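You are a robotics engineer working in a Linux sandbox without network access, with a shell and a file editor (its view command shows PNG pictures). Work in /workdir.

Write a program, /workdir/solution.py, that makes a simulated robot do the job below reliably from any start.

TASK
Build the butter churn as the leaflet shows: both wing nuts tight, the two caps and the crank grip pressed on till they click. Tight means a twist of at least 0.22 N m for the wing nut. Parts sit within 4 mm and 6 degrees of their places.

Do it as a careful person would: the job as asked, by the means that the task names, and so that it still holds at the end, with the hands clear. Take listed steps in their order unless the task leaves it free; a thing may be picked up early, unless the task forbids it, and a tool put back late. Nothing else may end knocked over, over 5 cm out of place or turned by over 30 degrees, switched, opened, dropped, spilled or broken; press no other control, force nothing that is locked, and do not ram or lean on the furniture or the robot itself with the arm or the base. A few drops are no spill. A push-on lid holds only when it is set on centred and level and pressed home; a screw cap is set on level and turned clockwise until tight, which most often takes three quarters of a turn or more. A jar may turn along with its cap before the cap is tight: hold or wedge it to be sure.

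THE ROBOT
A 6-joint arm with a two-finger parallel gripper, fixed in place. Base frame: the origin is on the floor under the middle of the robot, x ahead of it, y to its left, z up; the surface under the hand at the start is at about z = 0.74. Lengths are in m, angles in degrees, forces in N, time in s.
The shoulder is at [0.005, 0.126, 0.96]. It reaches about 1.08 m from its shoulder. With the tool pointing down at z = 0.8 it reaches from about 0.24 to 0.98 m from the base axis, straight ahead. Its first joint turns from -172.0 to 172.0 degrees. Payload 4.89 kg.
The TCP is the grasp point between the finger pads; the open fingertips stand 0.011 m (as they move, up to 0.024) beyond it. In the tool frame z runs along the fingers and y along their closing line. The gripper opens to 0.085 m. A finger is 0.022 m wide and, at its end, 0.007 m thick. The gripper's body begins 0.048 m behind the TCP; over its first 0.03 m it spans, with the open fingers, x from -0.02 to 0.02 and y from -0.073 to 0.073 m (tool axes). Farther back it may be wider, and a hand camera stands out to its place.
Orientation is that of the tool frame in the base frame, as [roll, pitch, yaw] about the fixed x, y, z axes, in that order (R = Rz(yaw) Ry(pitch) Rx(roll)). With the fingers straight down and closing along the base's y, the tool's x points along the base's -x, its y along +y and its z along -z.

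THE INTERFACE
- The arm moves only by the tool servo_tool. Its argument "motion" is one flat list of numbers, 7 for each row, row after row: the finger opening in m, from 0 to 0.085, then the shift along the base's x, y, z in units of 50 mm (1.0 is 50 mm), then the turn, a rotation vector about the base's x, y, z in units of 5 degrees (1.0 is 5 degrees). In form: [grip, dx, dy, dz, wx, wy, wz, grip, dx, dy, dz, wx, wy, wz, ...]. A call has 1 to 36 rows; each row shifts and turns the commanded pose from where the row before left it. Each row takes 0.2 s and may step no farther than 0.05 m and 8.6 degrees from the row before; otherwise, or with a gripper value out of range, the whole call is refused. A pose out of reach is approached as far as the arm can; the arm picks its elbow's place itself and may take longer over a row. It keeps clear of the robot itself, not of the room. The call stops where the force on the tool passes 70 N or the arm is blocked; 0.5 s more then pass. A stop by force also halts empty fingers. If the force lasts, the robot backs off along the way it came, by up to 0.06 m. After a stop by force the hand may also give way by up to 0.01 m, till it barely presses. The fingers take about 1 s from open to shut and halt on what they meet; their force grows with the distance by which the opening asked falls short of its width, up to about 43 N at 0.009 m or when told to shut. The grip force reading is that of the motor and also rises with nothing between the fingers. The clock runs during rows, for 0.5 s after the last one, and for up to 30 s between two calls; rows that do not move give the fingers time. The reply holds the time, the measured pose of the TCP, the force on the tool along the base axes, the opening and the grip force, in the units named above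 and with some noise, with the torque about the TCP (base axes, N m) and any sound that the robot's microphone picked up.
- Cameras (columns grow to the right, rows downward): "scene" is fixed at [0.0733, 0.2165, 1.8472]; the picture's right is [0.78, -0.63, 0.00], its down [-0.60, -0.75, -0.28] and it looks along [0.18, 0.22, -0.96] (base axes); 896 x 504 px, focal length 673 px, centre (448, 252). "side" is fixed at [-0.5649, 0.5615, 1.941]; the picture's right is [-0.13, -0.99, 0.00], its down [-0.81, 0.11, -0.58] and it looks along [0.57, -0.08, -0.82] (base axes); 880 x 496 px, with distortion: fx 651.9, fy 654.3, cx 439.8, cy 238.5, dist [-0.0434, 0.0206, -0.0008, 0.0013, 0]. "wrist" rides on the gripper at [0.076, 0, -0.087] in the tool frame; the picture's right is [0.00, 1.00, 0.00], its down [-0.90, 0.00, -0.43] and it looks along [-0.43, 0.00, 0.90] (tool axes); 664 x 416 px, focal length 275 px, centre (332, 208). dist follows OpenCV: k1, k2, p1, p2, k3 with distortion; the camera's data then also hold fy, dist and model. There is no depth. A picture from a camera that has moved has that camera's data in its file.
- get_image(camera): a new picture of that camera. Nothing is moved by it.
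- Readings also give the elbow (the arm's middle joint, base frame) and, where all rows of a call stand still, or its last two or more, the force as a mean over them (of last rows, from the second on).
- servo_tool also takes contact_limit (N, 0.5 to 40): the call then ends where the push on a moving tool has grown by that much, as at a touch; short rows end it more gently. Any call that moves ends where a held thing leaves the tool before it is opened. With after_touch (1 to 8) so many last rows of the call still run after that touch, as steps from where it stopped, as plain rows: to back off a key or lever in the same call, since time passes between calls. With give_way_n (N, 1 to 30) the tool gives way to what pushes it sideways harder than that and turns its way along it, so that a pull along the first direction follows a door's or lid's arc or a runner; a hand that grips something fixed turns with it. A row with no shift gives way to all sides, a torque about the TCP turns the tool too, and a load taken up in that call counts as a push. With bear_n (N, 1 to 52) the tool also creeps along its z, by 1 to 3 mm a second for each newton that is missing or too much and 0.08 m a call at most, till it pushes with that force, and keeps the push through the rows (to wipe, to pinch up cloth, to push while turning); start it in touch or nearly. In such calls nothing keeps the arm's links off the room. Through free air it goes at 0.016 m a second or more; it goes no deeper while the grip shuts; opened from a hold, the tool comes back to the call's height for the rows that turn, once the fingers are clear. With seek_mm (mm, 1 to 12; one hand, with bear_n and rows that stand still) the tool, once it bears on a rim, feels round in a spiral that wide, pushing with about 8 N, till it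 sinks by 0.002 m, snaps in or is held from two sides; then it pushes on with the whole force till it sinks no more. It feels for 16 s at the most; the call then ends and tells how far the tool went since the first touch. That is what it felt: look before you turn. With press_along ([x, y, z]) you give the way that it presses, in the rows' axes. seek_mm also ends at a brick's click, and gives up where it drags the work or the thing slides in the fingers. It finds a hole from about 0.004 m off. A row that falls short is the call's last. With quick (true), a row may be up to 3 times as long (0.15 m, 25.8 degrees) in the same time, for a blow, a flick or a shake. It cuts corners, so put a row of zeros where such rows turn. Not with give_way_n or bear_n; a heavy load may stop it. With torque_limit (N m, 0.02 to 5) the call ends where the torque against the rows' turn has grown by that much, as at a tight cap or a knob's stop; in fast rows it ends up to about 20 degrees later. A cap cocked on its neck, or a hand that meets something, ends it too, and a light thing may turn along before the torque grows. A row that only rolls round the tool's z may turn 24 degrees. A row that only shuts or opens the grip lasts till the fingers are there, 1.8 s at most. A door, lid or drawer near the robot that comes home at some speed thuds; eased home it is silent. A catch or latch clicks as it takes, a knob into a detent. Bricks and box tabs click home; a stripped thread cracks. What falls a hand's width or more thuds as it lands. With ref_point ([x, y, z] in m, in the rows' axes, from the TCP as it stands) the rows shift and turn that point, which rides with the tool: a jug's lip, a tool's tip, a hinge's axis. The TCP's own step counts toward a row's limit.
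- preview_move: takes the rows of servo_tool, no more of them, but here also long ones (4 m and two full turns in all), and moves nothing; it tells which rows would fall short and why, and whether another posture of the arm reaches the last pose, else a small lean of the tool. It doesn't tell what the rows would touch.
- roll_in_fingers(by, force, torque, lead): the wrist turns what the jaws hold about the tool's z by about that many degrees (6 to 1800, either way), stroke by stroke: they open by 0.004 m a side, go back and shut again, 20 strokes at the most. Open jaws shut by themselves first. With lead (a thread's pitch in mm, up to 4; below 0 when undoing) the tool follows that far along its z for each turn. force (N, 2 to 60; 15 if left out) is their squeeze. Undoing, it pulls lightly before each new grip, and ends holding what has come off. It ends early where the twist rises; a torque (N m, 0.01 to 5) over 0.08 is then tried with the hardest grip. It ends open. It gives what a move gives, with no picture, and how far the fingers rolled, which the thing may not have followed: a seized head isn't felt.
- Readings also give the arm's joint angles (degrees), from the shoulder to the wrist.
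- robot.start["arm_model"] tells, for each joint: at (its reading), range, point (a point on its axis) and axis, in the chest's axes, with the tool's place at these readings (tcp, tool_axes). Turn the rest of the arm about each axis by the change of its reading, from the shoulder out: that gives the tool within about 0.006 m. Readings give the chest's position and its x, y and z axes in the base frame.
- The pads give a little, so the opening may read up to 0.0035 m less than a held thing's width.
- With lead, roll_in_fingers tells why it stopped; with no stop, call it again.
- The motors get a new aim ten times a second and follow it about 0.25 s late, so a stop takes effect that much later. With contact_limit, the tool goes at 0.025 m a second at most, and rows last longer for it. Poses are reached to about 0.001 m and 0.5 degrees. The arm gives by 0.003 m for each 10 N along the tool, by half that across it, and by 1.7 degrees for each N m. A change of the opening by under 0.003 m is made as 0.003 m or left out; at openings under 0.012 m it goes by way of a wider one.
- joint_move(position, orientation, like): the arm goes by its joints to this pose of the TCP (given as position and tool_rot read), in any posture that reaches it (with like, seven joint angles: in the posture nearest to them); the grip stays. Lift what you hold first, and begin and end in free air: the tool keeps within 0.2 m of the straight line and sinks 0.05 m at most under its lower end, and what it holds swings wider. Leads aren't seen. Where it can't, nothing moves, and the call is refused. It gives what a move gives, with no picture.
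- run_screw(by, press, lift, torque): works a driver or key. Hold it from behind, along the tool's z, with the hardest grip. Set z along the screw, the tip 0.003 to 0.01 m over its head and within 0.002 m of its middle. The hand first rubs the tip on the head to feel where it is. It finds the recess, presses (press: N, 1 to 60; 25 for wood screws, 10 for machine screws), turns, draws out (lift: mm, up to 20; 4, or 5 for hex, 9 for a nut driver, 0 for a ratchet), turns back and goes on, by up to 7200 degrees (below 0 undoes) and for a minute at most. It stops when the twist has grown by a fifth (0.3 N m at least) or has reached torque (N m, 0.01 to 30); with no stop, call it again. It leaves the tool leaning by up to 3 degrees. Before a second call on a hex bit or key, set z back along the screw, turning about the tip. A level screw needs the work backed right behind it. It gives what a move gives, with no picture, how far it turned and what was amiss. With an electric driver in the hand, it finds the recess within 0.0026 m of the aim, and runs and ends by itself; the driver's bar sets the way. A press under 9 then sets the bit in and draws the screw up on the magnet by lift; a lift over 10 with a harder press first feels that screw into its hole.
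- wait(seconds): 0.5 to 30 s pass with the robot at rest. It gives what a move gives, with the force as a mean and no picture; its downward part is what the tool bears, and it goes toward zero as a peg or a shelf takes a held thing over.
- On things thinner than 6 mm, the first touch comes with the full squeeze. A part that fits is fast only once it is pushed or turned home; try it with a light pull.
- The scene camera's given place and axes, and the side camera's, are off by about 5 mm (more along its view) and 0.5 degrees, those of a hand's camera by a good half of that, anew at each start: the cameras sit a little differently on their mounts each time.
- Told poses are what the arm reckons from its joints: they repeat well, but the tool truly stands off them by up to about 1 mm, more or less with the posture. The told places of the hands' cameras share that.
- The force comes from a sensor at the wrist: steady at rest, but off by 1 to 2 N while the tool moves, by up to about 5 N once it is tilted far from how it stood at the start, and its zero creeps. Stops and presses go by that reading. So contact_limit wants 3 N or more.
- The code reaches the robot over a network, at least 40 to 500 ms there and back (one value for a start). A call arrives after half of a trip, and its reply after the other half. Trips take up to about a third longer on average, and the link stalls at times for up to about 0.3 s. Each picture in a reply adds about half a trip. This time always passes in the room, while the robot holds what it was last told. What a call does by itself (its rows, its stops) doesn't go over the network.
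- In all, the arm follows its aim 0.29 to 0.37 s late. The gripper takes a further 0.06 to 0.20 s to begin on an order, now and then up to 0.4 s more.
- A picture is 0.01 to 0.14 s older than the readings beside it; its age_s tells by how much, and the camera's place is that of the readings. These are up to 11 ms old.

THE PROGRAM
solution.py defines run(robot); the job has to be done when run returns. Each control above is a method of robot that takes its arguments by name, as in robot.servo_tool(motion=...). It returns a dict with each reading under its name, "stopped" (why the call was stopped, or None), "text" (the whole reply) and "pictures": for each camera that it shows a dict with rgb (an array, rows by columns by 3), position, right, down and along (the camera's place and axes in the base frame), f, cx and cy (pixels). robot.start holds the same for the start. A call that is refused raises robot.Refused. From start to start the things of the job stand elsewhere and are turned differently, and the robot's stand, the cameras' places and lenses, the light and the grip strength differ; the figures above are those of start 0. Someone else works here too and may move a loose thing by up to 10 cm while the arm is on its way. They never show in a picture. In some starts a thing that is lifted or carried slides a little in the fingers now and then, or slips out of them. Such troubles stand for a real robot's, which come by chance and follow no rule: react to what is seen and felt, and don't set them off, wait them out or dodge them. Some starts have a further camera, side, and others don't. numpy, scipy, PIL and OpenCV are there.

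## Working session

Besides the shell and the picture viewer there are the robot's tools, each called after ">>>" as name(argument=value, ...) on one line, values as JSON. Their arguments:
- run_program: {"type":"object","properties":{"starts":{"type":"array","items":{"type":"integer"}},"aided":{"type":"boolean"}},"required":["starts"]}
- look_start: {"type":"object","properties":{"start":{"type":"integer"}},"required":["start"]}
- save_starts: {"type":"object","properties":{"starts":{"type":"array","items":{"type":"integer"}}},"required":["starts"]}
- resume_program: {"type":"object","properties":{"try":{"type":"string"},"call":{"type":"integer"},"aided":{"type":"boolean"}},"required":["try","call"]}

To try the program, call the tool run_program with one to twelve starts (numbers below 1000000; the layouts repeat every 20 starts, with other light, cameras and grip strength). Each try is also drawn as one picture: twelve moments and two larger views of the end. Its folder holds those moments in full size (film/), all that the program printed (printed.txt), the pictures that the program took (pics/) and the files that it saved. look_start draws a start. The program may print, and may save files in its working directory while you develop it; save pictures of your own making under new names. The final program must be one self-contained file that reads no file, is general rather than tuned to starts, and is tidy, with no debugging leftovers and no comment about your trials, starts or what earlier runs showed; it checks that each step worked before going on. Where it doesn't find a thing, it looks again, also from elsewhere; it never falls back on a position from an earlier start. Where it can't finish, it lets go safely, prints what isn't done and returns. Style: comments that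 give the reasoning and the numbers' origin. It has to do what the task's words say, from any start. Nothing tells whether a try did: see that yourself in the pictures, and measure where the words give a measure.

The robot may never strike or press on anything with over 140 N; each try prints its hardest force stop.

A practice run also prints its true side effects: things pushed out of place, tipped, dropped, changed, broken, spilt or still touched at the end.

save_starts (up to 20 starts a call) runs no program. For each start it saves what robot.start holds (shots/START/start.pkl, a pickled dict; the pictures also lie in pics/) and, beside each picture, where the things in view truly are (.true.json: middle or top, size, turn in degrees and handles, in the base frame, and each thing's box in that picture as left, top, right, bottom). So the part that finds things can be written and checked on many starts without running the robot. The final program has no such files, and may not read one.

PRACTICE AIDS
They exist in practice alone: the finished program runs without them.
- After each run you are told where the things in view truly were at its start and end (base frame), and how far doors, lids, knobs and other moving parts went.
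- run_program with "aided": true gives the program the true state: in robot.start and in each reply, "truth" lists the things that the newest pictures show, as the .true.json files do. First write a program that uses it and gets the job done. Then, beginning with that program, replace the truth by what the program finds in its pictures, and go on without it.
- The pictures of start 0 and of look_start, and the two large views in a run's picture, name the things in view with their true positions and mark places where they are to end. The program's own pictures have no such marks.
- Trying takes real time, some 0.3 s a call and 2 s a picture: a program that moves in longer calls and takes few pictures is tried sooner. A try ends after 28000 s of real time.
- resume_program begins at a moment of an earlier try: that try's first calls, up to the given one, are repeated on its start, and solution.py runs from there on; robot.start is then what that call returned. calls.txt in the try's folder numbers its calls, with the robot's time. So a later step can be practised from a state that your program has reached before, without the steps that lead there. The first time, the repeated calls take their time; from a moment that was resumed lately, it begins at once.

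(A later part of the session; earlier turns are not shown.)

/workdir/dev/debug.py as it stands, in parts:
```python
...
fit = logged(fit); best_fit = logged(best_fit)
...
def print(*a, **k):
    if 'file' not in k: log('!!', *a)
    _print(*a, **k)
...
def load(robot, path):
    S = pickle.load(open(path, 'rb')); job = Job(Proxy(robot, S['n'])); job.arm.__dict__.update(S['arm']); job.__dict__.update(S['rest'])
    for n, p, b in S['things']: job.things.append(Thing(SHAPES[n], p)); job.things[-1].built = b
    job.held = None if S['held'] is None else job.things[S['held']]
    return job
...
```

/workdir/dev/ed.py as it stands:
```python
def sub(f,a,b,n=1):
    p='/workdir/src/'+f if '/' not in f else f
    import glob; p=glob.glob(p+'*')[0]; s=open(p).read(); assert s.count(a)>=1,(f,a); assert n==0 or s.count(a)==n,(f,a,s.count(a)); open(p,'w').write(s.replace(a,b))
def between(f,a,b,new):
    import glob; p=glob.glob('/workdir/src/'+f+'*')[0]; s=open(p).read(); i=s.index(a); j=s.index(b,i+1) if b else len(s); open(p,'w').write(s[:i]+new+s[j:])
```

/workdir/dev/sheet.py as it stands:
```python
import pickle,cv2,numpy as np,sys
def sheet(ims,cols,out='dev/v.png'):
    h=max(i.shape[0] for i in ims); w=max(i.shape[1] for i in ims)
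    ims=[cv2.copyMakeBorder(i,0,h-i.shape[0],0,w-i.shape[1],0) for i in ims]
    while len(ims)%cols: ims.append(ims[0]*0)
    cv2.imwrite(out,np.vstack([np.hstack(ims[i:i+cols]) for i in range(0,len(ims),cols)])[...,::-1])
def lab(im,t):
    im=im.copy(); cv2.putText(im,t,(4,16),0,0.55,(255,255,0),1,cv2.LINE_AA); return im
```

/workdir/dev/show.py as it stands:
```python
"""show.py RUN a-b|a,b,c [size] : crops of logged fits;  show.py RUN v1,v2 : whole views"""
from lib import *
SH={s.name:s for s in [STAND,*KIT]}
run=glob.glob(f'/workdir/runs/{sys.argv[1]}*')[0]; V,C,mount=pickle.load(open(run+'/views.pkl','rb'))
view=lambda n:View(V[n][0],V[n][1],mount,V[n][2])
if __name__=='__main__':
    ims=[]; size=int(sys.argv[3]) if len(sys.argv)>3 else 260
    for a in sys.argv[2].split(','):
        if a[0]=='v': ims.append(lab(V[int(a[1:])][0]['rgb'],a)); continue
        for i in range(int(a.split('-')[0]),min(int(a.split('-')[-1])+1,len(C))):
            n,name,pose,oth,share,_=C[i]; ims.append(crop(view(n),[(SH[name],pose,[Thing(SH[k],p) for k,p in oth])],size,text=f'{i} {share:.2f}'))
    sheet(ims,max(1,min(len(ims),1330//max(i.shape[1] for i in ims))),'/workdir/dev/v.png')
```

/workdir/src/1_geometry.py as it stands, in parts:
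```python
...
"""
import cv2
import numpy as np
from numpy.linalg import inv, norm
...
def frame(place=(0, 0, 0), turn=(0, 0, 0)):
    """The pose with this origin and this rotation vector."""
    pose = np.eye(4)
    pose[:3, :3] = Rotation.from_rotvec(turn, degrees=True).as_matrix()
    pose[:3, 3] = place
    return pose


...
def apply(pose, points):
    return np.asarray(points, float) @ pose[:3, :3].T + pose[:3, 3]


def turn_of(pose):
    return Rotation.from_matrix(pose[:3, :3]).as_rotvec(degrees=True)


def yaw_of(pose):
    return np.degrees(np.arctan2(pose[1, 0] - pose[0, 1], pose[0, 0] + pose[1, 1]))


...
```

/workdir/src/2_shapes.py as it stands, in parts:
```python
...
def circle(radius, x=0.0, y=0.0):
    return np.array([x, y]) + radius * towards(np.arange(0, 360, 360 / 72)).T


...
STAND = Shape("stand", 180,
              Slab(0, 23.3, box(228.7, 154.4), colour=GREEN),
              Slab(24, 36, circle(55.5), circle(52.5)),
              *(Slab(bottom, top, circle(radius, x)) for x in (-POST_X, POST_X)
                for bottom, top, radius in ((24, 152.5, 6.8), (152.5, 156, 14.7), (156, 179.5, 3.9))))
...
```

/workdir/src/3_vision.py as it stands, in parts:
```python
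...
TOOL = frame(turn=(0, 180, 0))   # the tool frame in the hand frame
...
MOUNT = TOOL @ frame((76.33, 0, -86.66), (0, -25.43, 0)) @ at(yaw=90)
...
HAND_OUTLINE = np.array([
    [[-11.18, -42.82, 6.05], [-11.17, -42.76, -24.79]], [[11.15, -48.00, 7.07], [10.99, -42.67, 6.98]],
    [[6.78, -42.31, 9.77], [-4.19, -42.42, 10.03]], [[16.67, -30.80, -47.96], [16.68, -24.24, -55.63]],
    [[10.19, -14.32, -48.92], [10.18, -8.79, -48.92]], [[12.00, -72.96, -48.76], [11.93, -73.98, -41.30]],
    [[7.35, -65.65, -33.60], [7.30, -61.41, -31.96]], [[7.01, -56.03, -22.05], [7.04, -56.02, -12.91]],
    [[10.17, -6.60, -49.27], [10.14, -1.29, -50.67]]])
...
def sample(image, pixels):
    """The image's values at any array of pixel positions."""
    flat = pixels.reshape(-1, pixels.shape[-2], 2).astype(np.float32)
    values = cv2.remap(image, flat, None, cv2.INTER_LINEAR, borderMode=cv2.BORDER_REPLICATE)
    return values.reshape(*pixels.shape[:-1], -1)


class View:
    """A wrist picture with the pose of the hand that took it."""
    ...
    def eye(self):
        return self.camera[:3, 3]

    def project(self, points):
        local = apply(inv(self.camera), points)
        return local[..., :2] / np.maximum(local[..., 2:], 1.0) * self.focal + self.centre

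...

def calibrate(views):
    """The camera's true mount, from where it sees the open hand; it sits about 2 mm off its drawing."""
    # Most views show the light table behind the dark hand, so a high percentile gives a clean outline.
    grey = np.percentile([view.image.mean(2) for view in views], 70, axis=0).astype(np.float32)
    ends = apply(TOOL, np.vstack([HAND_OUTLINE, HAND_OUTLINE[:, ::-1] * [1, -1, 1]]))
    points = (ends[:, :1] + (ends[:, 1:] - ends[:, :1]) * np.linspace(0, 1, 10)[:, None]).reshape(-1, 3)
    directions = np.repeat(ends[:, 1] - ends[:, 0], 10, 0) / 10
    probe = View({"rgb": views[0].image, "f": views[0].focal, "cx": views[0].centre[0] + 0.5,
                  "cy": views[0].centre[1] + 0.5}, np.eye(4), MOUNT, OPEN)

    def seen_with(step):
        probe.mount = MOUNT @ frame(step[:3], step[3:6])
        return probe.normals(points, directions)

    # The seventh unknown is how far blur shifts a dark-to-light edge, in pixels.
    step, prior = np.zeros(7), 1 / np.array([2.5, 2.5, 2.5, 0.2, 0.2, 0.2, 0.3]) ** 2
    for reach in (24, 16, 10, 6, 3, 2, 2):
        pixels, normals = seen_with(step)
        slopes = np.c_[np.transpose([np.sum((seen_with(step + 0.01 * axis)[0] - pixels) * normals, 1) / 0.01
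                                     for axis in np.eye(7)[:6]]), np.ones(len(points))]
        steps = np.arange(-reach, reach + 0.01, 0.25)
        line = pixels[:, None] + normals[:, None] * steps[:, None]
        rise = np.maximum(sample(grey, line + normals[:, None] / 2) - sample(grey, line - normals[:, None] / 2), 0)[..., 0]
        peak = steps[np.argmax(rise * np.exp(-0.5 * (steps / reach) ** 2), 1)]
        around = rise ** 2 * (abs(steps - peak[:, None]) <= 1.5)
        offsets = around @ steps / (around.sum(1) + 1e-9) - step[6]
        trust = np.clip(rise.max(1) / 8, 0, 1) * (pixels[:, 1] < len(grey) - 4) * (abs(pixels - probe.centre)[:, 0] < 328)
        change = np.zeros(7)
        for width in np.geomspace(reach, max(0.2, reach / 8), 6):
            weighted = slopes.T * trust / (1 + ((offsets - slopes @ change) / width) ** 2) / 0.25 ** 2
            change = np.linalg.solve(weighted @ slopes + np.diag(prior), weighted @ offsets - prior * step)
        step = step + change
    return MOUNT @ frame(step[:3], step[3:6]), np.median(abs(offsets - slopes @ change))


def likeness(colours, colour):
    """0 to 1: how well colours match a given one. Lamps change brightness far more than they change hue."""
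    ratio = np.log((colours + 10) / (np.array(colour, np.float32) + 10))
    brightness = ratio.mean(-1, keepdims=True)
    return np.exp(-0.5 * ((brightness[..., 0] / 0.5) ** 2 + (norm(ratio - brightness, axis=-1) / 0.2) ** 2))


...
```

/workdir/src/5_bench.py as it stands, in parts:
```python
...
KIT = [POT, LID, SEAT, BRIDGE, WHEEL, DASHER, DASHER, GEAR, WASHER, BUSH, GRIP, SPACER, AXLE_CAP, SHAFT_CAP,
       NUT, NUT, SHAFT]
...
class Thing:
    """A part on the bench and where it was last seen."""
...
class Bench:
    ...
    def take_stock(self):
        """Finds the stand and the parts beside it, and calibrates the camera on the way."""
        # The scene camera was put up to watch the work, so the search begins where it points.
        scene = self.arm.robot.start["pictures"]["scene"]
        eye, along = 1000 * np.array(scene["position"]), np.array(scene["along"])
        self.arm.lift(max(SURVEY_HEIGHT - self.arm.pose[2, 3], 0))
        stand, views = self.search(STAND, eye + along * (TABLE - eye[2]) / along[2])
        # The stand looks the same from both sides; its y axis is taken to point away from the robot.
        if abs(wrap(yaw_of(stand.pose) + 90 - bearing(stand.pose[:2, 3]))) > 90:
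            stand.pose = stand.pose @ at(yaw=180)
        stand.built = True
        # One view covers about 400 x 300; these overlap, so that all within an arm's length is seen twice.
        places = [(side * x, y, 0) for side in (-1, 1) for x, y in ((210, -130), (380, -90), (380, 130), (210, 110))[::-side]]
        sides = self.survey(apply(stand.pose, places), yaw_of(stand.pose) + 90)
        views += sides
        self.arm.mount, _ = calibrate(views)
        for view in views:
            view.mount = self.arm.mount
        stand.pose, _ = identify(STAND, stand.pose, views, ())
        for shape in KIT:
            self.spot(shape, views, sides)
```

```bash
cd /workdir/dev && cat > t.py <<'E'
from ed import *
between('3_','def calibrate(views):','def likeness(','''def calibrate(views):
    """The camera's true mount, from where it sees the open hand; it sits up to 6 off its drawing."""
    # Most views show the light table behind the dark hand, so a high percentile gives a clean outline.
    grey = np.percentile([view.image.mean(2) for view in views], 70, axis=0).astype(np.float32)
    ends = apply(TOOL, np.vstack([HAND_OUTLINE, HAND_OUTLINE[:, ::-1] * [1, -1, 1]]))
    points = (ends[:, :1] + (ends[:, 1:] - ends[:, :1]) * np.linspace(0, 1, 10)[:, None]).reshape(-1, 3)
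    directions = np.repeat(ends[:, 1] - ends[:, 0], 10, 0) / 10
    probe = copy(views[0])
    probe.hand = np.eye(4)
    # Unknown are the mount's shift and turn, and how far blur shifts a dark-to-light edge, in pixels.
    prior = 1 / np.array([2.5, 2.5, 2.5, 0.2, 0.2, 0.2, 0.3]) ** 2

    def seen_with(step):
        probe.mount = MOUNT @ frame(step[:3], step[3:6])
        return probe.normals(points, directions)

    def rises(pixels, normals, span):
        return np.maximum(sample(grey, pixels + normals * span / 2) - sample(grey, pixels - normals * span / 2), 0)[..., 0]

    def refine(step):
        for reach in (6, 4, 3, 2, 2):
            pixels, normals = seen_with(step)
            slopes = np.c_[np.transpose([np.sum((seen_with(step + 0.01 * axis)[0] - pixels) * normals, 1) / 0.01
                                         for axis in np.eye(7)[:6]]), np.ones(len(points))]
            steps = np.arange(-reach, reach + 0.01, 0.25)
            rise = rises(pixels[:, None] + normals[:, None] * steps[:, None], normals[:, None], 1)
            peak = steps[np.argmax(rise * np.exp(-0.5 * (steps / reach) ** 2), 1)]
            around = rise ** 2 * (abs(steps - peak[:, None]) <= 1.5)
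            offsets = around @ steps / (around.sum(1) + 1e-9) - step[6]
            trust = np.clip(rise.max(1) / 8, 0, 1) * np.all(abs(pixels - probe.centre) < probe.centre - 4, 1)
            change = np.zeros(7)
            for width in np.geomspace(reach, max(0.2, reach / 8), 6):
                weighted = slopes.T * trust / (1 + ((offsets - slopes @ change) / width) ** 2) / 0.25 ** 2
                change = np.linalg.solve(weighted @ slopes + np.diag(prior), weighted @ offsets - prior * step)
            step = step + change
        return trust @ np.exp(-0.5 * ((offsets - slopes @ change) / 0.3) ** 2), step

    # A mm is 4 pixels on the hand's near parts, more than a fit can bridge. So a grid of shifts comes first.
    shifts = np.stack(np.meshgrid(*[np.arange(-9, 9.1, 1.2)] * 3, *[0] * 4), -1).reshape(-1, 7)
    contrast = [np.minimum(rises(*seen_with(shift), 8), 25).sum() for shift in shifts]
    _, step = max((refine(shift) for shift in shifts[np.argsort(contrast)[-8:]]), key=lambda result: result[0])
    return MOUNT @ frame(step[:3], step[3:6]),_


''')
sub('1_','import cv2\n','from copy import copy\n\nimport cv2\n')
E
python3 t.py; cat > t.py <<'E'
from lib import *
for s in (1,2,3,7):
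    V,C,mount=pickle.load(open(f'/workdir/runs/022_start{s}/views.pkl','rb'))
    vs=[View(V[n][0],V[n][1],MOUNT,85) for n in range(10)]
    t=time.time(); m,e=calibrate(vs); d=inv(MOUNT)@m; print(s,'   ',d[:3,3],turn_of(d),round(e),round(time.time()-t,1))
o=[]
for s in range(60):
    p=pickle.load(open(f'/workdir/shots/{s}/start.pkl','rb'))['pictures']['wrist']
    m,e=calibrate([View(p,np.eye(4),MOUNT,85)]); d=inv(MOUNT)@m; o.append(np.r_[s,d[:3,3],turn_of(d),e])
o=np.array(o); print(o[np.argsort(o[:,-1])][:10]); print(o.std(0),abs(o).max(0)); print(o[[1,2,3,7]])
E
python3 t.py
```

```text
1     [-0.63 -0.35  6.46] [-0.14  0.11  0.27] 102 0.4
2     [-0.62 -0.43  2.21] [-0.17 -0.06 -0.1 ] 143 0.4
3     [-0.57 -2.69  0.05] [ 0.01  0.1  -0.15] 124 0.4
7     [-4.56 -0.02 -3.13] [-0.15 -0.18  0.32] 165 0.4
[[  1.    -1.22  -0.18   6.22  -0.06   0.34   0.17  76.16]
 [ 45.    -2.14  -1.06   5.37  -0.01  -0.07   0.29  85.05]
 [ 43.    -1.11  -2.54   4.57  -0.2    0.55  -0.13  89.53]
 [ 37.     1.46  -2.66   7.33  -0.18   0.24   0.04  92.52]
 [ 47.    -2.    -0.95   3.73   0.24  -0.18  -0.09 100.18]
 [ 12.    -1.07   0.02   4.54  -0.25  -0.31  -0.16 106.78]
 [  3.    -0.67  -2.58   0.01   0.08   0.13  -0.18 109.23]
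 [ 16.    -2.23  -0.82   0.92   0.42   0.     0.28 113.93]
 [ 53.    -0.4    1.98   4.1    0.17   0.07   0.09 119.36]
 [ 23.    -1.75   2.17   4.39   0.04  -0.19   0.11 122.22]]
[17.32  1.63  1.53  3.63  0.18  0.18  0.17 22.48] [ 59.     4.59   3.73   8.42   0.51   0.55   0.36 170.27]
[[  1.    -1.22  -0.18   6.22  -0.06   0.34   0.17  76.16]
 [  2.    -0.63  -0.35   2.19  -0.11  -0.06  -0.12 136.11]
 [  3.    -0.67  -2.58   0.01   0.08   0.13  -0.18 109.23]
 [  7.    -4.59   0.01  -3.13  -0.16  -0.2    0.28 158.12]]
```

```bash
cd /workdir/dev && cat > t.py <<'E'
from ed import *
sub('3_','prior = 1 / np.array([2.5, 2.5, 2.5, 0.2, 0.2, 0.2, 0.3]) ** 2\n\n    def seen','prior = 1 / np.array([1.7, 1.7, 3.6, 0.2, 0.2, 0.2, 0.3]) ** 2\n\n    def seen')
sub('3_','np.meshgrid(*[np.arange(-9, 9.1, 1.2)] * 3, *[0] * 4)','np.meshgrid(*(np.arange(-most, most + 0.1, 1.2) for most in (7.2, 7.2, 13.2, 0, 0, 0, 0)))')
sub('3_','it sits up to 6 off its drawing','it sits some mm off its drawing')
E
python3 t.py; cat > t.py <<'E'
from lib import *
V,C,mount=pickle.load(open(f'/workdir/runs/022_start1/views.pkl','rb'))
vs=[View(V[n][0],V[n][1],MOUNT,85) for n in range(10)]
m,e=calibrate(vs); d=inv(MOUNT)@m; print(d[:3,3],turn_of(d),e)
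vw=lambda n:View(V[n][0],V[n][1],m,V[n][2])
st=C[7][5]
oth=lambda i:[Thing({s.name:s for s in [STAND,*KIT]}[k],p) for k,p in C[i][3]]
p,sh=fit(STAND,st,[vw(0),vw(1),vw(2)],(3,3,5,0,0,5),reaches=(8,6,4,3,2,2)); print(p[:3,3],yaw_of(p),sh)
for n in (0,1,2,13,14,15,16):
    q,sh=fit(STAND,p,[vw(n)],(3,3,5,0,0,5),reaches=(8,6,4,3,2,2)); print(n,q[:3,3],yaw_of(q),sh)
v=View(V[0][0],np.eye(4),m,85)
ends = apply(TOOL, np.vstack([HAND_OUTLINE, HAND_OUTLINE[:, ::-1] * [1, -1, 1]]))
pts=(ends[:, :1] + (ends[:, 1:] - ends[:, :1]) * np.linspace(0, 1, 10)[:, None]).reshape(-1, 3)
g=np.percentile([x.image for x in vs],70,axis=0); im=cv2.resize((255*(g/255)**.6).astype(np.uint8),None,fx=2,fy=2,interpolation=cv2.INTER_CUBIC)
for q in (v.project(pts)+.5)*2-.5: cv2.circle(im,(int(q[0]*16),int(q[1]*16)),16,(0,255,255),-1,cv2.LINE_AA,4)
sheet([im[340:]],1,'v.png')
E
python3 t.py
```

```text
[-0.63 -0.36  6.46] [-0.14  0.1   0.27] 101.76024031438976
[343.   440.84 739.73] -43.648961769284504 0.6626662382798139
0 [342.87 440.84 739.96] -43.68463261658927 0.763471910043148
1 [343.2  440.76 740.2 ] -43.55499526653698 0.7024354702729999
2 [342.37 440.69 739.89] -43.707022441633335 0.5088368868406518
13 [342.78 440.84 740.46] -43.6832394214513 0.6813949931097272
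14 [342.62 440.26 743.44] -43.760071594821426 0.36541278942547945
15 [343.17 439.91 740.25] -43.4957486127743 0.6173810963122023
16 [343.   440.24 739.99] -43.51798607207495 0.5916301035554398
```

View /workdir/dev/v.png

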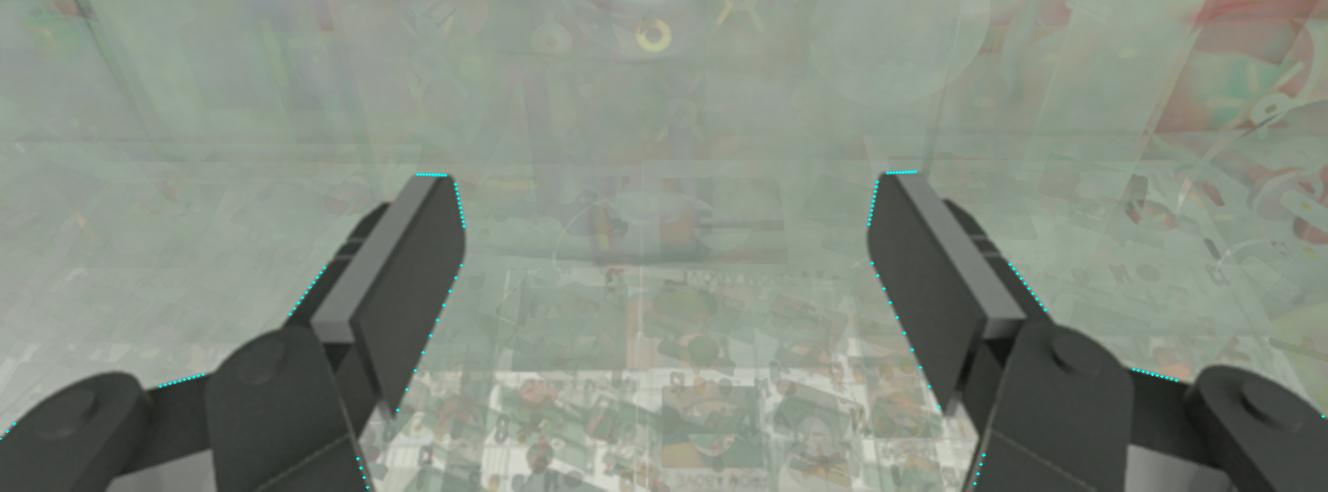

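```bash
cd /workdir/dev && python3 - <<'E'
from ed import *
sub('3_','    _, step = max((refine(shift) for shift in shifts[np.argsort(contrast)[-8:]]), key=lambda result: result[0])\n    return MOUNT @ frame(step[:3], step[3:6]),_','    _, step = max((refine(shift) for shift in shifts[np.argsort(contrast)[-8:]]), key=lambda result: result[0])\n    return MOUNT @ frame(step[:3], step[3:6])')
sub('5_','self.arm.mount, _ = calibrate(views)','self.arm.mount = calibrate(views)')
sub('/workdir/dev/lib.py','m,e=calibrate(vs)','m=calibrate(vs)')
E
python3 show.py 022_start3 11,12,39,49,52,55,58,61 330; cp v.png v1.png;  python3 show.py 022_start3 v29,v30,v34,v35
```

```text
(no output)
```

View /workdir/dev/v1.png

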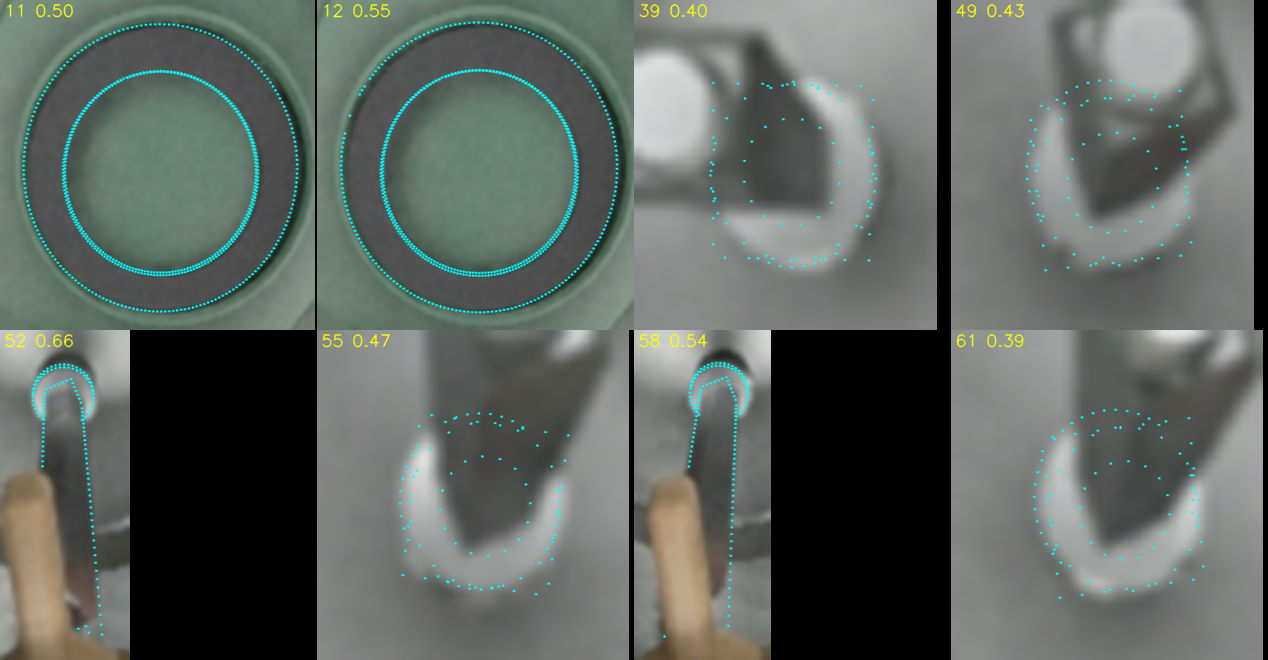

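View /workdir/dev/v.png

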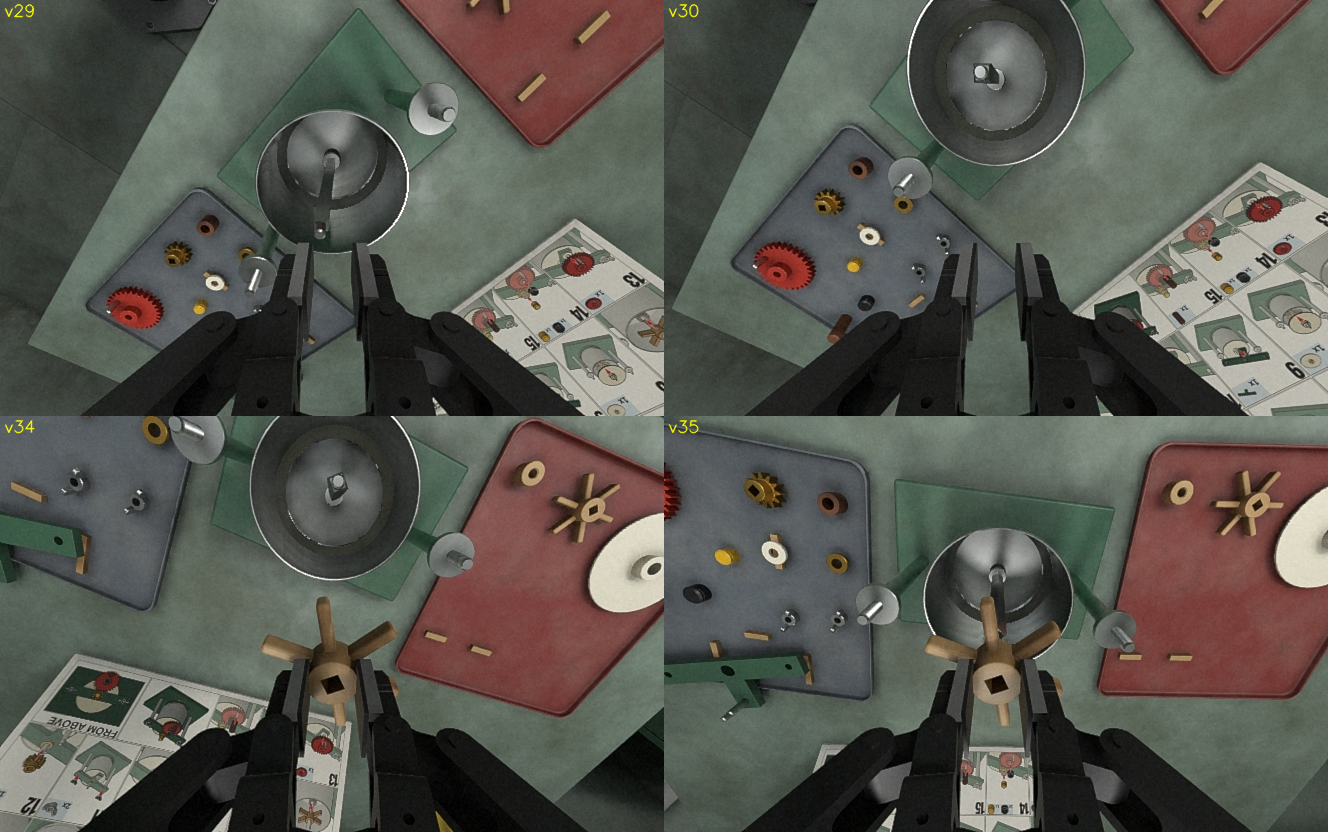

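```bash
cd /workdir; for s in 2 7; do echo "--- $s"; sed -n '/^== 13/,$p' runs/022_start$s/log.txt | grep -v "check_hold" | cut -c1-190 | head -90; done
```

```text
--- 2
== 13 call 382 real 1213 sim clock: 890.5 clicks 0
##### crank wheel
  182 find crank wheel v[101] 0.82 [779.4  155.77 744.61  -0.    -0.    74.51] d [ 29.52  50.74   0.81  -0.     0.   125.25]
  183 pick crank wheel v[102] 0.73 [779.14 155.54 744.99  -0.    -0.    74.58] d [-0.26 -0.23  0.38 -0.   -0.    0.07]
  184 pick crank wheel v[101, 102] 0.77 [779.21 155.55 745.14  -0.    -0.    74.53] d [-0.18 -0.22  0.53 -0.   -0.    0.02]
   #388 servo {'contact_limit': 6} [779.4 156.  800.2] yaw 142.2 F [0.0, -0.3, 2.1] T [-0.04, 0.0, 0.0] w 42.0 0.3 ['stopped in row 6: TOUCH']
   short pick 18.0 [0.19 0.45]
!! The crank wheel: the fingers met something on their way down.
  185 find crank wheel v[103] 0.83 [779.2  155.79 744.67   0.     0.   -81.51] d [  -0.01    0.24   -0.47    0.      0.   -156.04]
  186 pick crank wheel v[104] 0.74 [779.03 155.33 744.9    0.     0.   -81.49] d [-0.17 -0.47  0.23  0.    0.    0.02]
  187 pick crank wheel v[103, 104] 0.74 [779.29 155.71 744.27   0.     0.   -81.48] d [ 0.09 -0.09 -0.4   0.    0.    0.03]
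   #396 servo {'contact_limit': 6} [778.9 155.2 781.2] yaw 31.3 F [0.3, 0.0, 0.7] T [0.01, 0.06, 0.0] w 42.0 0.1 
   short pick -0.1 [-0.39 -0.51]
  192 line_up bridge v[106] 0.72 [551.04 507.29 896.49   0.     0.   -48.03] d [-0.2  -0.36  0.1  -0.    0.    0.14]
  195 line_up bridge v[107] 0.77 [550.84 507.12 896.5    0.     0.   -48.06] d [-0.21 -0.17  0.01  0.    0.   -0.03]
   #408 servo {'contact_limit': 5} [512.3 472.  962.3] yaw 172.6 F [0.0, -0.3, 0.5] T [0.03, 0.0, -0.02] w 26.8 30.7 
   short lower -0.6 [0.44 0.02]
   #409 servo {'contact_limit': 5} [512.3 472.1 949.1] yaw 172.6 F [0.0, 0.1, 1.8] T [-0.03, -0.02, 0.0] w 26.8 31.2 
   short lower 0.2 [0.42 0.1 ]
  196 confirm crank wheel v[108, 109] 0.72 [511.72 472.48 912.36  -0.14   0.48 -48.07] d [-0.07  0.44 -0.14 -0.14  0.48  0.2 ]
  197 proud crank wheel v[108, 109] 0.72 [511.72 472.48 912.37  -0.13   0.49 -48.07] d [-0.07  0.44 -5.13 -0.13  0.49  0.19]
  198 proud crank wheel v[108, 109] 0.71 [511.73 472.47 912.96   1.13  -0.17  83.95] d [ -0.06   0.44  -9.54   1.13  -0.17 132.21]
== 14 call 414 real 1291 sim clock: 965.4 clicks 0
##### black cap
  199 find black cap v[110] 0.88 [823.29 204.12 744.9   -0.    -0.    -0.  ] d [-0.62 -0.48  0.28  0.   -0.   -0.  ]
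  200 pick black cap v[111] 0.60 [822.68 204.31 745.82  -0.    -0.    -0.  ] d [-0.62  0.18  0.92 -0.   -0.    0.  ]
  201 pick black cap v[110, 111] 0.71 [823.28 204.18 745.05   0.    -0.    -0.  ] d [-0.02  0.06  0.15  0.   -0.   -0.  ]
   #421 servo {'contact_limit': 6} [823.3 203.9 771.1] yaw 0.0 F [-0.3, -0.2, 0.6] T [0.03, -0.03, -0.04] w 39.2 0.2 
   short pick -0.7 [ 0.02 -0.28]
  206 line_up bridge v[113] 0.67 [551.33 507.03 896.59   0.     0.   -47.99] d [ 0.49 -0.09  0.08  0.    0.    0.07]
  209 line_up bridge v[114] 0.65 [551.05 507.26 896.59   0.     0.   -47.98] d [-0.28  0.22  0.    0.    0.    0.  ]
   #430 servo {'contact_limit': 5} [512.9 472.4 964.6] yaw 42.0 F [0.1, 0.0, 1.8] T [0.0, -0.01, -0.01] w 22.8 29.3 ['stopped in row 9: TOUCH']
   short lower 2.7 [ 0.24 -0.48]
   #435 servo {'contact_limit': 4} [512.1 471.9 976.6] yaw 42.0 F [-0.1, 0.2, 1.3] T [-0.01, -0.02, -0.02] w 0.0 13.1 ['stopped in row 6: TOUCH']
   short press_home 1.9 [ 0.05 -0.22]
   #436 servo {'bear_n': 10} [512.3 472.2 976.3] yaw 42.0 F [-0.77, -0.25, 8.31] T [-0.07, 0.03, -0.02] w 0.0 21.4 
   #437 servo {'bear_n': 17} [512.  472.5 975.2] yaw 42.0 F [-2.64, -0.76, 14.33] T [-0.04, 0.07, -0.02] w 0.0 20.7 ['heard: snap']
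   #438 servo {'bear_n': 1} [511.9 472.2 975.6] yaw 42.0 F [-0.79, 0.21, 5.23] T [0.0, 0.02, -0.02] w 1.6 0.1 ['stopped in row 4: the held thing left the tool; the commanded pose is now the 
  210 confirm black cap v[115, 116] 0.80 [512.14 472.2  936.86  -0.31  -0.13  42.  ] d [ 0.09  0.08  0.27 -0.31 -0.13  0.  ]
  211 proud black cap v[115, 116] 0.55 [512.26 472.21 939.65  -0.46  -0.18  42.  ] d [ 0.21  0.09 -1.94 -0.46 -0.18  0.  ]
  212 proud black cap v[115, 116] 0.35 [511.52 471.46 946.36   0.03  -0.21  42.  ] d [-0.52 -0.66 -0.23  0.03 -0.21  0.  ]
== 15 call 442 real 1366 sim clock: 1026.0 clicks 1
##### yellow cap
  213 find yellow cap v[117] 0.88 [750.17 206.54 744.53  -0.    -0.    -0.  ] d [-0.53 -0.12  0.12  0.    0.   -0.  ]
  214 pick yellow cap v[118] 0.66 [750.08 206.57 745.64   0.    -0.    -0.  ] d [-0.09  0.03  1.11  0.   -0.   -0.  ]
  215 pick yellow cap v[117, 118] 0.78 [750.17 206.57 745.51   0.    -0.    -0.  ] d [-0.    0.03  0.98  0.   -0.   -0.  ]
   #448 servo {'contact_limit': 6} [750.  206.5 772. ] yaw 15.1 F [-0.1, 0.1, 0.6] T [-0.02, 0.0, -0.02] w 33.6 0.0 
   short pick -0.4 [-0.17 -0.07]
  220 line_up shaft v[120] 0.47 [551.51 506.85 772.74   0.1   -0.45 -49.25] d [-0.    0.01 -0.    0.12 -0.42 -0.08]
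  223 line_up shaft v[121] 0.43 [551.51 506.85 772.74   0.11  -0.27 -49.26] d [ 0.   -0.    0.    0.01  0.18 -0.  ]
   #458 servo {'contact_limit': 5} [551.2 507.6 964.9] yaw 41.9 F [0.0, 0.2, 1.5] T [-0.04, -0.01, -0.01] w 16.8 27.9 ['stopped in row 9: TOUCH']
   short lower 2.4 [0.37 0.23]
   #463 servo {'contact_limit': 4} [551.1 507.4 976.3] yaw 41.9 F [-0.1, 0.2, 1.3] T [-0.05, -0.01, -0.01] w 0.0 21.4 ['stopped in row 6: TOUCH']
   short press_home 1.9 [0.32 0.17]
   #464 servo {'bear_n': 10} [550.8 507.4 976. ] yaw 41.8 F [0.23, -0.44, 8.16] T [-0.06, -0.03, -0.03] w 0.0 21.4 
   #465 servo {'bear_n': 17} [551.3 507.7 975.8] yaw 41.8 F [-0.4, -1.0, 15.21] T [-0.08, 0.0, -0.03] w 0.0 20.7 
   #466 servo {'bear_n': 24} [551.7 507.3 974.6] yaw 41.9 F [-0.7, -2.0, 21.72] T [-0.1, 0.09, -0.02] w 0.0 21.1 ['heard: snap']
   #467 servo {'bear_n': 1} [551.1 507.4 975.4] yaw 41.9 F [0.56, -0.99, 8.21] T [0.0, 0.04, -0.03] w 1.6 0.1 ['stopped in row 4: the held thing left the tool; the commanded pose is now the 
  224 confirm yellow cap v[122, 123] 0.34 [550.24 506.71 935.93   0.13  -0.2   26.8 ] d [-0.54 -0.53 -0.31  0.13 -0.2  -0.  ]
  225 proud yellow cap v[122, 123] 0.32 [551.06 507.19 940.69  -0.31  -0.08  26.8 ] d [ 0.27 -0.05 -0.55 -0.31 -0.08 -0.  ]
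  226 proud yellow cap v[122, 123] 0.49 [551.16 507.46 946.27  -0.1   -0.    26.8 ] d [ 0.37  0.23  0.03 -0.1  -0.    0.  ]
!! The yellow cap is not seen on its seat.
== 16 call 471 real 1453 sim clock: 1081.3 clicks 2
##### crank grip
  227 find crank grip v[124] 0.84 [859.97 159.26 744.61  -0.    -0.    -0.  ] d [-0.6  -0.29  0.25  0.    0.    0.  ]
  228 pick crank grip v[125] 0.73 [859.85 159.24 745.06  -0.    -0.    -0.  ] d [-0.12 -0.02  0.45  0.   -0.    0.  ]
  229 pick crank grip v[124, 125] 0.79 [859.95 159.27 744.99  -0.    -0.    -0.  ] d [-0.02  0.01  0.39  0.   -0.    0.  ]
   #477 servo {'contact_limit': 6} [859.9 159.3 785.3] yaw 15.1 F [-0.3, 0.5, 0.7] T [-0.08, -0.03, -0.01] w 34.8 0.0 
   short pick -0.6 [-0.05  0.03]
  234 line_up crank wheel v[127] 0.74 [511.95 472.41 912.56   0.     0.   -48.14] d [ 0.24 -0.06  0.06  0.    0.   -0.07]
  237 line_up crank wheel v[128] 0.83 [512.03 472.3  912.57   0.     0.   -48.12] d [ 0.07 -0.12  0.01  0.    0.    0.02]
   #486 servo {'contact_limit': 5} [493.3 455.4 964.8] yaw 41.8 F [-0.3, 0.6, 2.7] T [-0.09, -0.03, -0.02] w 18.8 23.9 
   short lower 0.9 [ 0.  -0.2]
   #491 servo {'contact_limit': 4} [492.4 455.2 989.9] yaw 41.8 F [-0.5, 0.6, 1.1] T [-0.1, -0.02, -0.02] w 1.6 0.2 
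   short press_home -0.1 [-0.34  0.19]
   #492 servo {'bear_n': 10} [492.1 455.6 989.4] yaw 41.9 F [-2.19, -0.01, 8.5] T [-0.09, 0.06, -0.01] w 0.0 3.2 
   #493 servo {'bear_n': 17} [492.3 455.2 989.2] yaw 42.0 F [-3.45, -0.96, 15.23] T [-0.03, 0.07, 0.02] w 0.0 21.2 
   #494 servo {'bear_n': 24} [492.2 455.1 989.1] yaw 42.0 F [-4.97, -1.66, 22.63] T [-0.09, 0.12, 0.02] w 0.0 21.1 
   #495 servo {'bear_n': 31} [491.8 455.  988.9] yaw 42.0 F [-5.88, -2.6, 29.79] T [-0.11, 0.11, 0.0] w 0.0 21.1 
   #496 servo {'bear_n': 38} [492.  454.9 988.9] yaw 42.0 F [-7.62, -3.08, 36.52] T [-0.12, 0.15, 0.02] w 0.0 20.9 
   #497 servo {'bear_n': 45} [491.9 454.9 988.8] yaw 42.0 F [-8.96, -3.95, 43.54] T [-0.13, 0.19, 0.04] w 0.0 20.6 
   #498 servo {'bear_n': 52} [491.8 454.7 988.7] yaw 42.1 F [-10.18, -4.82, 50.3] T [-0.15, 0.2, 0.03] w 0.0 21.2 
   #499 servo {'bear_n': 52} [491.8 454.7 988.7] yaw 42.1 F [-10.43, -5.05, 52.2] T [-0.13, 0.2, 0.03] w 0.0 21.3 
   #500 servo {'bear_n': 1} [492.3 455.1 989.3] yaw 41.9 F [-3.71, -1.04, 17.48] T [0.0, -0.07, -0.01] w 0.0 20.9 
   #501 servo {} [ 492.4  455.  1004.3] yaw 41.9 F [0.0, 0.1, -0.3] T [-0.02, 0.01, -0.04] w 2.0 0.1 ['stopped in row 3: the held thing left the tool; the commanded pose is now the measured 
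!! The crank grip: a move was cut short (stopped in row 3: the held thing left the tool; the commanded pose is now the measured one).
!! The crank grip: the crank grip is nowhere to be seen.
!! The crank grip: the crank grip is nowhere to be seen.
!! The crank grip: the crank grip is nowhere to be seen.
!! The crank grip: the crank grip is nowhere to be seen.
--- 7
== 13 call 388 real 1209 sim clock: 872.1 clicks 0
##### crank wheel
  182 find crank wheel v[101] 0.80 [470.42 138.64 744.4    0.    -0.   -48.46] d [-0.29  0.11 -0.59 -0.   -0.    0.05]
  183 pick crank wheel v[102] 0.76 [470.33 138.58 744.3   -0.    -0.   -48.39] d [-0.1  -0.07 -0.1  -0.   -0.    0.07]
  184 pick crank wheel v[101, 102] 0.78 [470.45 138.64 744.12  -0.    -0.   -48.43] d [ 0.02 -0.   -0.28 -0.   -0.    0.03]
   #394 servo {'contact_limit': 6} [470.5 138.7 781.1] yaw 19.2 F [-0.4, 0.0, 0.7] T [-0.02, -0.06, 0.03] w 41.6 0.1 
   short pick -0.1 [0.05 0.06]
  189 line_up bridge v[104] 0.67 [263.4  489.43 896.22  -0.    -0.   -50.04] d [ 0.16  0.26 -0.2  -0.   -0.    0.17]
  192 line_up bridge v[105] 0.79 [263.1  488.9  896.23  -0.    -0.   -50.21] d [-0.3  -0.53  0.01  0.   -0.   -0.17]
   #405 servo {'contact_limit': 5} [222.2 455.4 962.6] yaw 174.1 F [-0.3, -0.5, -0.1] T [0.06, -0.03, 0.04] w 25.3 37.0 
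   short lower -0.2 [-0.06  0.05]
   #406 servo {'contact_limit': 5} [222.1 455.1 949.2] yaw 174.1 F [-0.8, 0.6, 1.4] T [-0.11, -0.09, 0.05] w 25.3 37.6 
   short lower 0.4 [-0.15 -0.23]
  193 confirm crank wheel v[106, 107] 0.74 [222.49 455.3  912.12   0.28  -0.1   94.08] d [ -0.27  -0.01  -0.11   0.28  -0.1  144.02]
  194 proud crank wheel v[106, 107] 0.74 [222.5  455.3  912.15   0.26  -0.09  94.08] d [ -0.26  -0.01  -5.08   0.26  -0.09 144.03]
  195 proud crank wheel v[106, 107] 0.71 [222.6  455.3  912.83   0.79  -0.3  106.08] d [ -0.16  -0.    -9.4    0.79  -0.3  156.03]
== 14 call 411 real 1269 sim clock: 921.0 clicks 0
##### black cap
  196 find black cap v[108] 0.92 [540.14 240.29 745.49   0.    -0.     0.  ] d [-0.52 -0.26  0.17  0.   -0.   -0.  ]
  197 pick black cap v[109] 0.65 [539.89 240.56 745.24   0.    -0.    -0.  ] d [-0.25  0.27 -0.24 -0.   -0.   -0.  ]
  198 pick black cap v[108, 109] 0.74 [540.12 240.4  744.99   0.    -0.     0.  ] d [-0.03  0.11 -0.5   0.   -0.    0.  ]
   #418 servo {'contact_limit': 6} [540.3 240.2 771.9] yaw 0.3 F [-0.5, 0.5, 0.9] T [-0.06, -0.07, 0.03] w 36.5 0.0 
   short pick 0.1 [ 0.18 -0.2 ]
  203 line_up bridge v[111] 0.70 [263.86 488.86 896.28  -0.    -0.   -50.21] d [ 0.76 -0.04  0.05  0.    0.   -0.  ]
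  206 line_up bridge v[112] 0.65 [263.85 489.03 896.29  -0.    -0.   -50.19] d [-0.02  0.16  0.01  0.    0.    0.02]
   #427 servo {'contact_limit': 5} [223.7 456.1 971.9] yaw 40.4 F [-0.6, 0.4, 0.1] T [-0.05, 0.0, 0.03] w 22.7 40.9 ['stopped in row 6: TOUCH']
   short lower 9.4 [-0.16  0.25]
   #429 servo {'contact_limit': 5} [223.6 456.  965.2] yaw 40.4 F [0.3, 0.4, 2.4] T [-0.04, 0.05, 0.02] w 22.7 40.6 ['stopped in row 6: TOUCH']
   short lower 2.7 [-0.26  0.15]
   #434 servo {'contact_limit': 4} [223.4 455.7 976.3] yaw 40.0 F [-0.3, 0.2, 1.7] T [-0.02, -0.04, 0.02] w 0.0 13.7 ['stopped in row 6: TOUCH']
   short press_home 1.9 [-0.11  0.28]
   #435 servo {'bear_n': 10} [223.6 455.7 976. ] yaw 40.1 F [-0.52, 1.44, 8.51] T [-0.07, 0.01, 0.02] w 0.0 33.9 
   #436 servo {'bear_n': 17} [223.7 455.9 975.9] yaw 40.1 F [-1.42, 0.66, 15.12] T [-0.07, 0.07, 0.01] w 0.0 33.8 
   #437 servo {'bear_n': 24} [223.5 456.3 974.7] yaw 40.1 F [-2.76, 0.33, 21.28] T [-0.07, 0.08, 0.04] w 0.0 34.3 ['heard: snap']
   #438 servo {'bear_n': 1} [223.3 455.4 975.3] yaw 40.1 F [-1.03, 1.58, 8.92] T [-0.01, -0.04, 0.04] w 1.9 0.0 ['stopped in row 4: the held thing left the tool; the commanded pose is now th
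  207 confirm black cap v[113, 114] 0.81 [222.88 455.45 937.32   0.21  -0.1   40.1 ] d [-0.63  0.04  1.03  0.21 -0.1  -0.  ]
  208 proud black cap v[113, 114] 0.71 [222.89 455.4  938.85   0.2   -0.07  40.1 ] d [-0.62 -0.02 -2.44  0.2  -0.07  0.  ]
  209 proud black cap v[113, 114] 0.39 [222.96 455.9  946.15  -0.13  -0.09  40.1 ] d [-0.56  0.48 -0.14 -0.13 -0.09 -0.  ]
== 15 call 442 real 1366 sim clock: 985.2 clicks 1
##### yellow cap
  210 find yellow cap v[115] 0.87 [467.2  239.87 744.47  -0.    -0.    -0.  ] d [-0.38 -0.14  0.16  0.   -0.   -0.  ]
  211 pick yellow cap v[116] 0.73 [467.28 240.04 744.43   0.    -0.    -0.  ] d [ 0.08  0.18 -0.04  0.   -0.   -0.  ]
  212 pick yellow cap v[115, 116] 0.81 [467.16 239.9  744.76   0.    -0.    -0.  ] d [-0.03  0.03  0.29  0.   -0.   -0.  ]
   #448 servo {'contact_limit': 6} [467.8 240.  771.4] yaw 30.0 F [-0.6, 0.2, 1.6] T [-0.03, -0.07, 0.06] w 32.6 0.1 
   short pick -0.2 [0.64 0.1 ]
  217 line_up shaft v[118] 0.57 [264.07 487.88 772.68   0.03  -0.64 -52.9 ] d [ 0.   -0.01  0.    0.18 -0.21 -0.85]
  220 line_up shaft v[119] 0.60 [264.07 487.88 772.68   0.22  -0.6  -52.84] d [-0.   -0.    0.    0.19  0.04  0.06]
   #458 servo {'contact_limit': 5} [262.2 489.1 964.8] yaw 39.7 F [-0.6, 0.6, 1.8] T [-0.12, -0.08, 0.03] w 17.3 36.1 ['stopped in row 9: TOUCH']
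   short lower 2.5 [-0.03  0.25]
   #463 servo {'contact_limit': 4} [262.7 489.3 976.3] yaw 39.7 F [0.3, -0.4, 2.7] T [-0.06, 0.03, 0.03] w 0.3 0.0 ['stopped in row 6: TOUCH']
   short press_home 2.0 [0.16 0.42]
   #464 servo {'bear_n': 10} [263.1 489.1 975.8] yaw 39.7 F [0.07, -1.08, 8.15] T [-0.03, -0.01, 0.04] w 0.0 33.8 
   #465 servo {'bear_n': 17} [262.7 489.1 975.6] yaw 39.7 F [0.48, -1.41, 15.35] T [0.02, -0.01, 0.03] w 0.0 34.2 
   #466 servo {'bear_n': 24} [263.6 488.9 975.2] yaw 39.7 F [-0.06, -1.75, 22.25] T [-0.02, -0.01, 0.03] w 0.0 33.5 
   #467 servo {'bear_n': 31} [263.4 489.1 974.7] yaw 39.7 F [-0.38, -2.9, 29.06] T [-0.2, 0.05, 0.03] w 0.0 33.4 ['heard: snap']
   #468 servo {'bear_n': 1} [262.  488.8 975.1] yaw 39.7 F [0.67, -0.94, 10.76] T [0.0, -0.04, 0.02] w 1.9 0.1 ['stopped in row 4: the held thing left the tool; the commanded pose is now the
  221 confirm yellow cap v[120, 121] 0.36 [262.23 488.56 937.65  -0.34   0.12   9.7 ] d [-0.31 -0.32  1.48 -0.34  0.12  0.  ]
  222 proud yellow cap v[120, 121] 0.50 [262.37 488.23 940.5    0.26  -0.17   9.7 ] d [-0.17 -0.65 -0.66  0.26 -0.17 -0.  ]
  223 proud yellow cap v[120, 121] 0.45 [262.91 488.52 946.53   0.08   0.01   9.7 ] d [ 0.37 -0.36  0.36  0.08  0.01 -0.  ]
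!! The yellow cap is not seen on its seat.
== 16 call 472 real 1460 sim clock: 1038.2 clicks 2
##### crank grip
  224 find crank grip v[122] 0.88 [578.66 197.2  745.1    0.    -0.     0.  ] d [-0.41  0.03  0.19  0.    0.    0.  ]
  225 pick crank grip v[123] 0.74 [578.22 196.97 745.42   0.    -0.     0.  ] d [-0.44 -0.23  0.32 -0.   -0.    0.  ]
  226 pick crank grip v[122, 123] 0.78 [578.65 197.15 744.9   -0.    -0.     0.  ] d [-0.01 -0.05 -0.2  -0.   -0.    0.  ]
   #478 servo {'contact_limit': 6} [578.9 197.2 785.7] yaw 14.9 F [-0.3, -0.5, 1.0] T [0.06, -0.05, 0.03] w 34.9 0.0 
   short pick -0.1 [0.25 0.05]
  231 line_up crank wheel v[125] 0.76 [222.98 455.56 912.12  -0.     0.   -73.65] d [   0.49    0.26   -0.11   -0.      0.   -167.73]
  234 line_up crank wheel v[126] 0.84 [222.94 455.68 912.13  -0.    -0.   -73.58] d [-0.04  0.13  0.01  0.   -0.    0.07]
   #487 servo {'contact_limit': 5} [198.2 448.7 965.6] yaw 39.7 F [-0.5, 0.0, 3.3] T [0.01, -0.09, 0.06] w 18.9 33.5 
   short lower 1.7 [-0.2  0. ]
   #492 servo {'contact_limit': 4} [198.2 448.5 989.7] yaw 39.7 F [-0.6, -0.4, 1.7] T [0.08, -0.02, 0.05] w 1.3 0.0 
   short press_home 0.2 [0.11 0.14]
   #493 servo {'bear_n': 10} [198.2 449.  989.3] yaw 39.7 F [-0.92, -0.86, 8.13] T [0.04, 0.02, 0.05] w 0.6 0.0 
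   #494 servo {'bear_n': 17} [198.6 448.9 989.3] yaw 39.6 F [-1.23, -1.56, 15.37] T [-0.09, -0.1, -0.03] w 0.0 34.0 
   #495 servo {'bear_n': 24} [198.4 448.9 989.2] yaw 39.6 F [-1.78, -2.61, 22.32] T [-0.08, -0.04, -0.04] w 0.0 34.3 
   #496 servo {'bear_n': 31} [198.2 449.  989.1] yaw 39.6 F [-3.4, -3.26, 29.42] T [-0.11, 0.0, -0.05] w 0.0 34.0 
   #497 servo {'bear_n': 38} [198.3 448.9 988.6] yaw 39.5 F [-4.95, -4.42, 37.13] T [-0.16, -0.01, -0.08] w 0.0 34.3 
   #498 servo {'bear_n': 45} [198.2 449.  988.5] yaw 39.5 F [-5.83, -5.64, 44.21] T [-0.15, -0.01, -0.09] w 0.0 33.6 
   #499 servo {'bear_n': 52} [198.  448.8 988.5] yaw 39.5 F [-6.84, -6.27, 50.38] T [-0.15, 0.01, -0.08] w 0.0 33.6 
   #500 servo {'bear_n': 52} [198.  449.  988.4] yaw 39.4 F [-6.93, -6.9, 52.37] T [-0.22, -0.01, -0.11] w 0.0 33.6 
   #501 servo {'bear_n': 1} [198.3 448.6 989.5] yaw 39.6 F [-2.4, -1.55, 20.9] T [-0.01, -0.06, 0.02] w 1.6 0.1 ['stopped in row 4: the held thing left the tool; the commanded pose is now th
!! The crank grip was not felt to go home.
  235 confirm crank grip v[127, 128] 0.75 [198.38 448.84 924.17  -0.1    0.41  24.8 ] d [ 0.29  0.48  0.04 -0.1   0.41  0.  ]
  236 proud crank grip v[127, 128] 0.67 [198.11 448.52 928.82  -0.37   1.03  24.8 ] d [ 0.02  0.16 -0.31 -0.37  1.03  0.  ]
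  237 proud crank grip v[127, 128] 0.45 [198.04 448.41 934.1   -0.43   0.3   24.8 ] d [-0.05  0.05 -0.03 -0.43  0.3   0.  ]
!! The churn is built.
== end call 506 real 1585 sim clock: 1104.3 clicks 2
```

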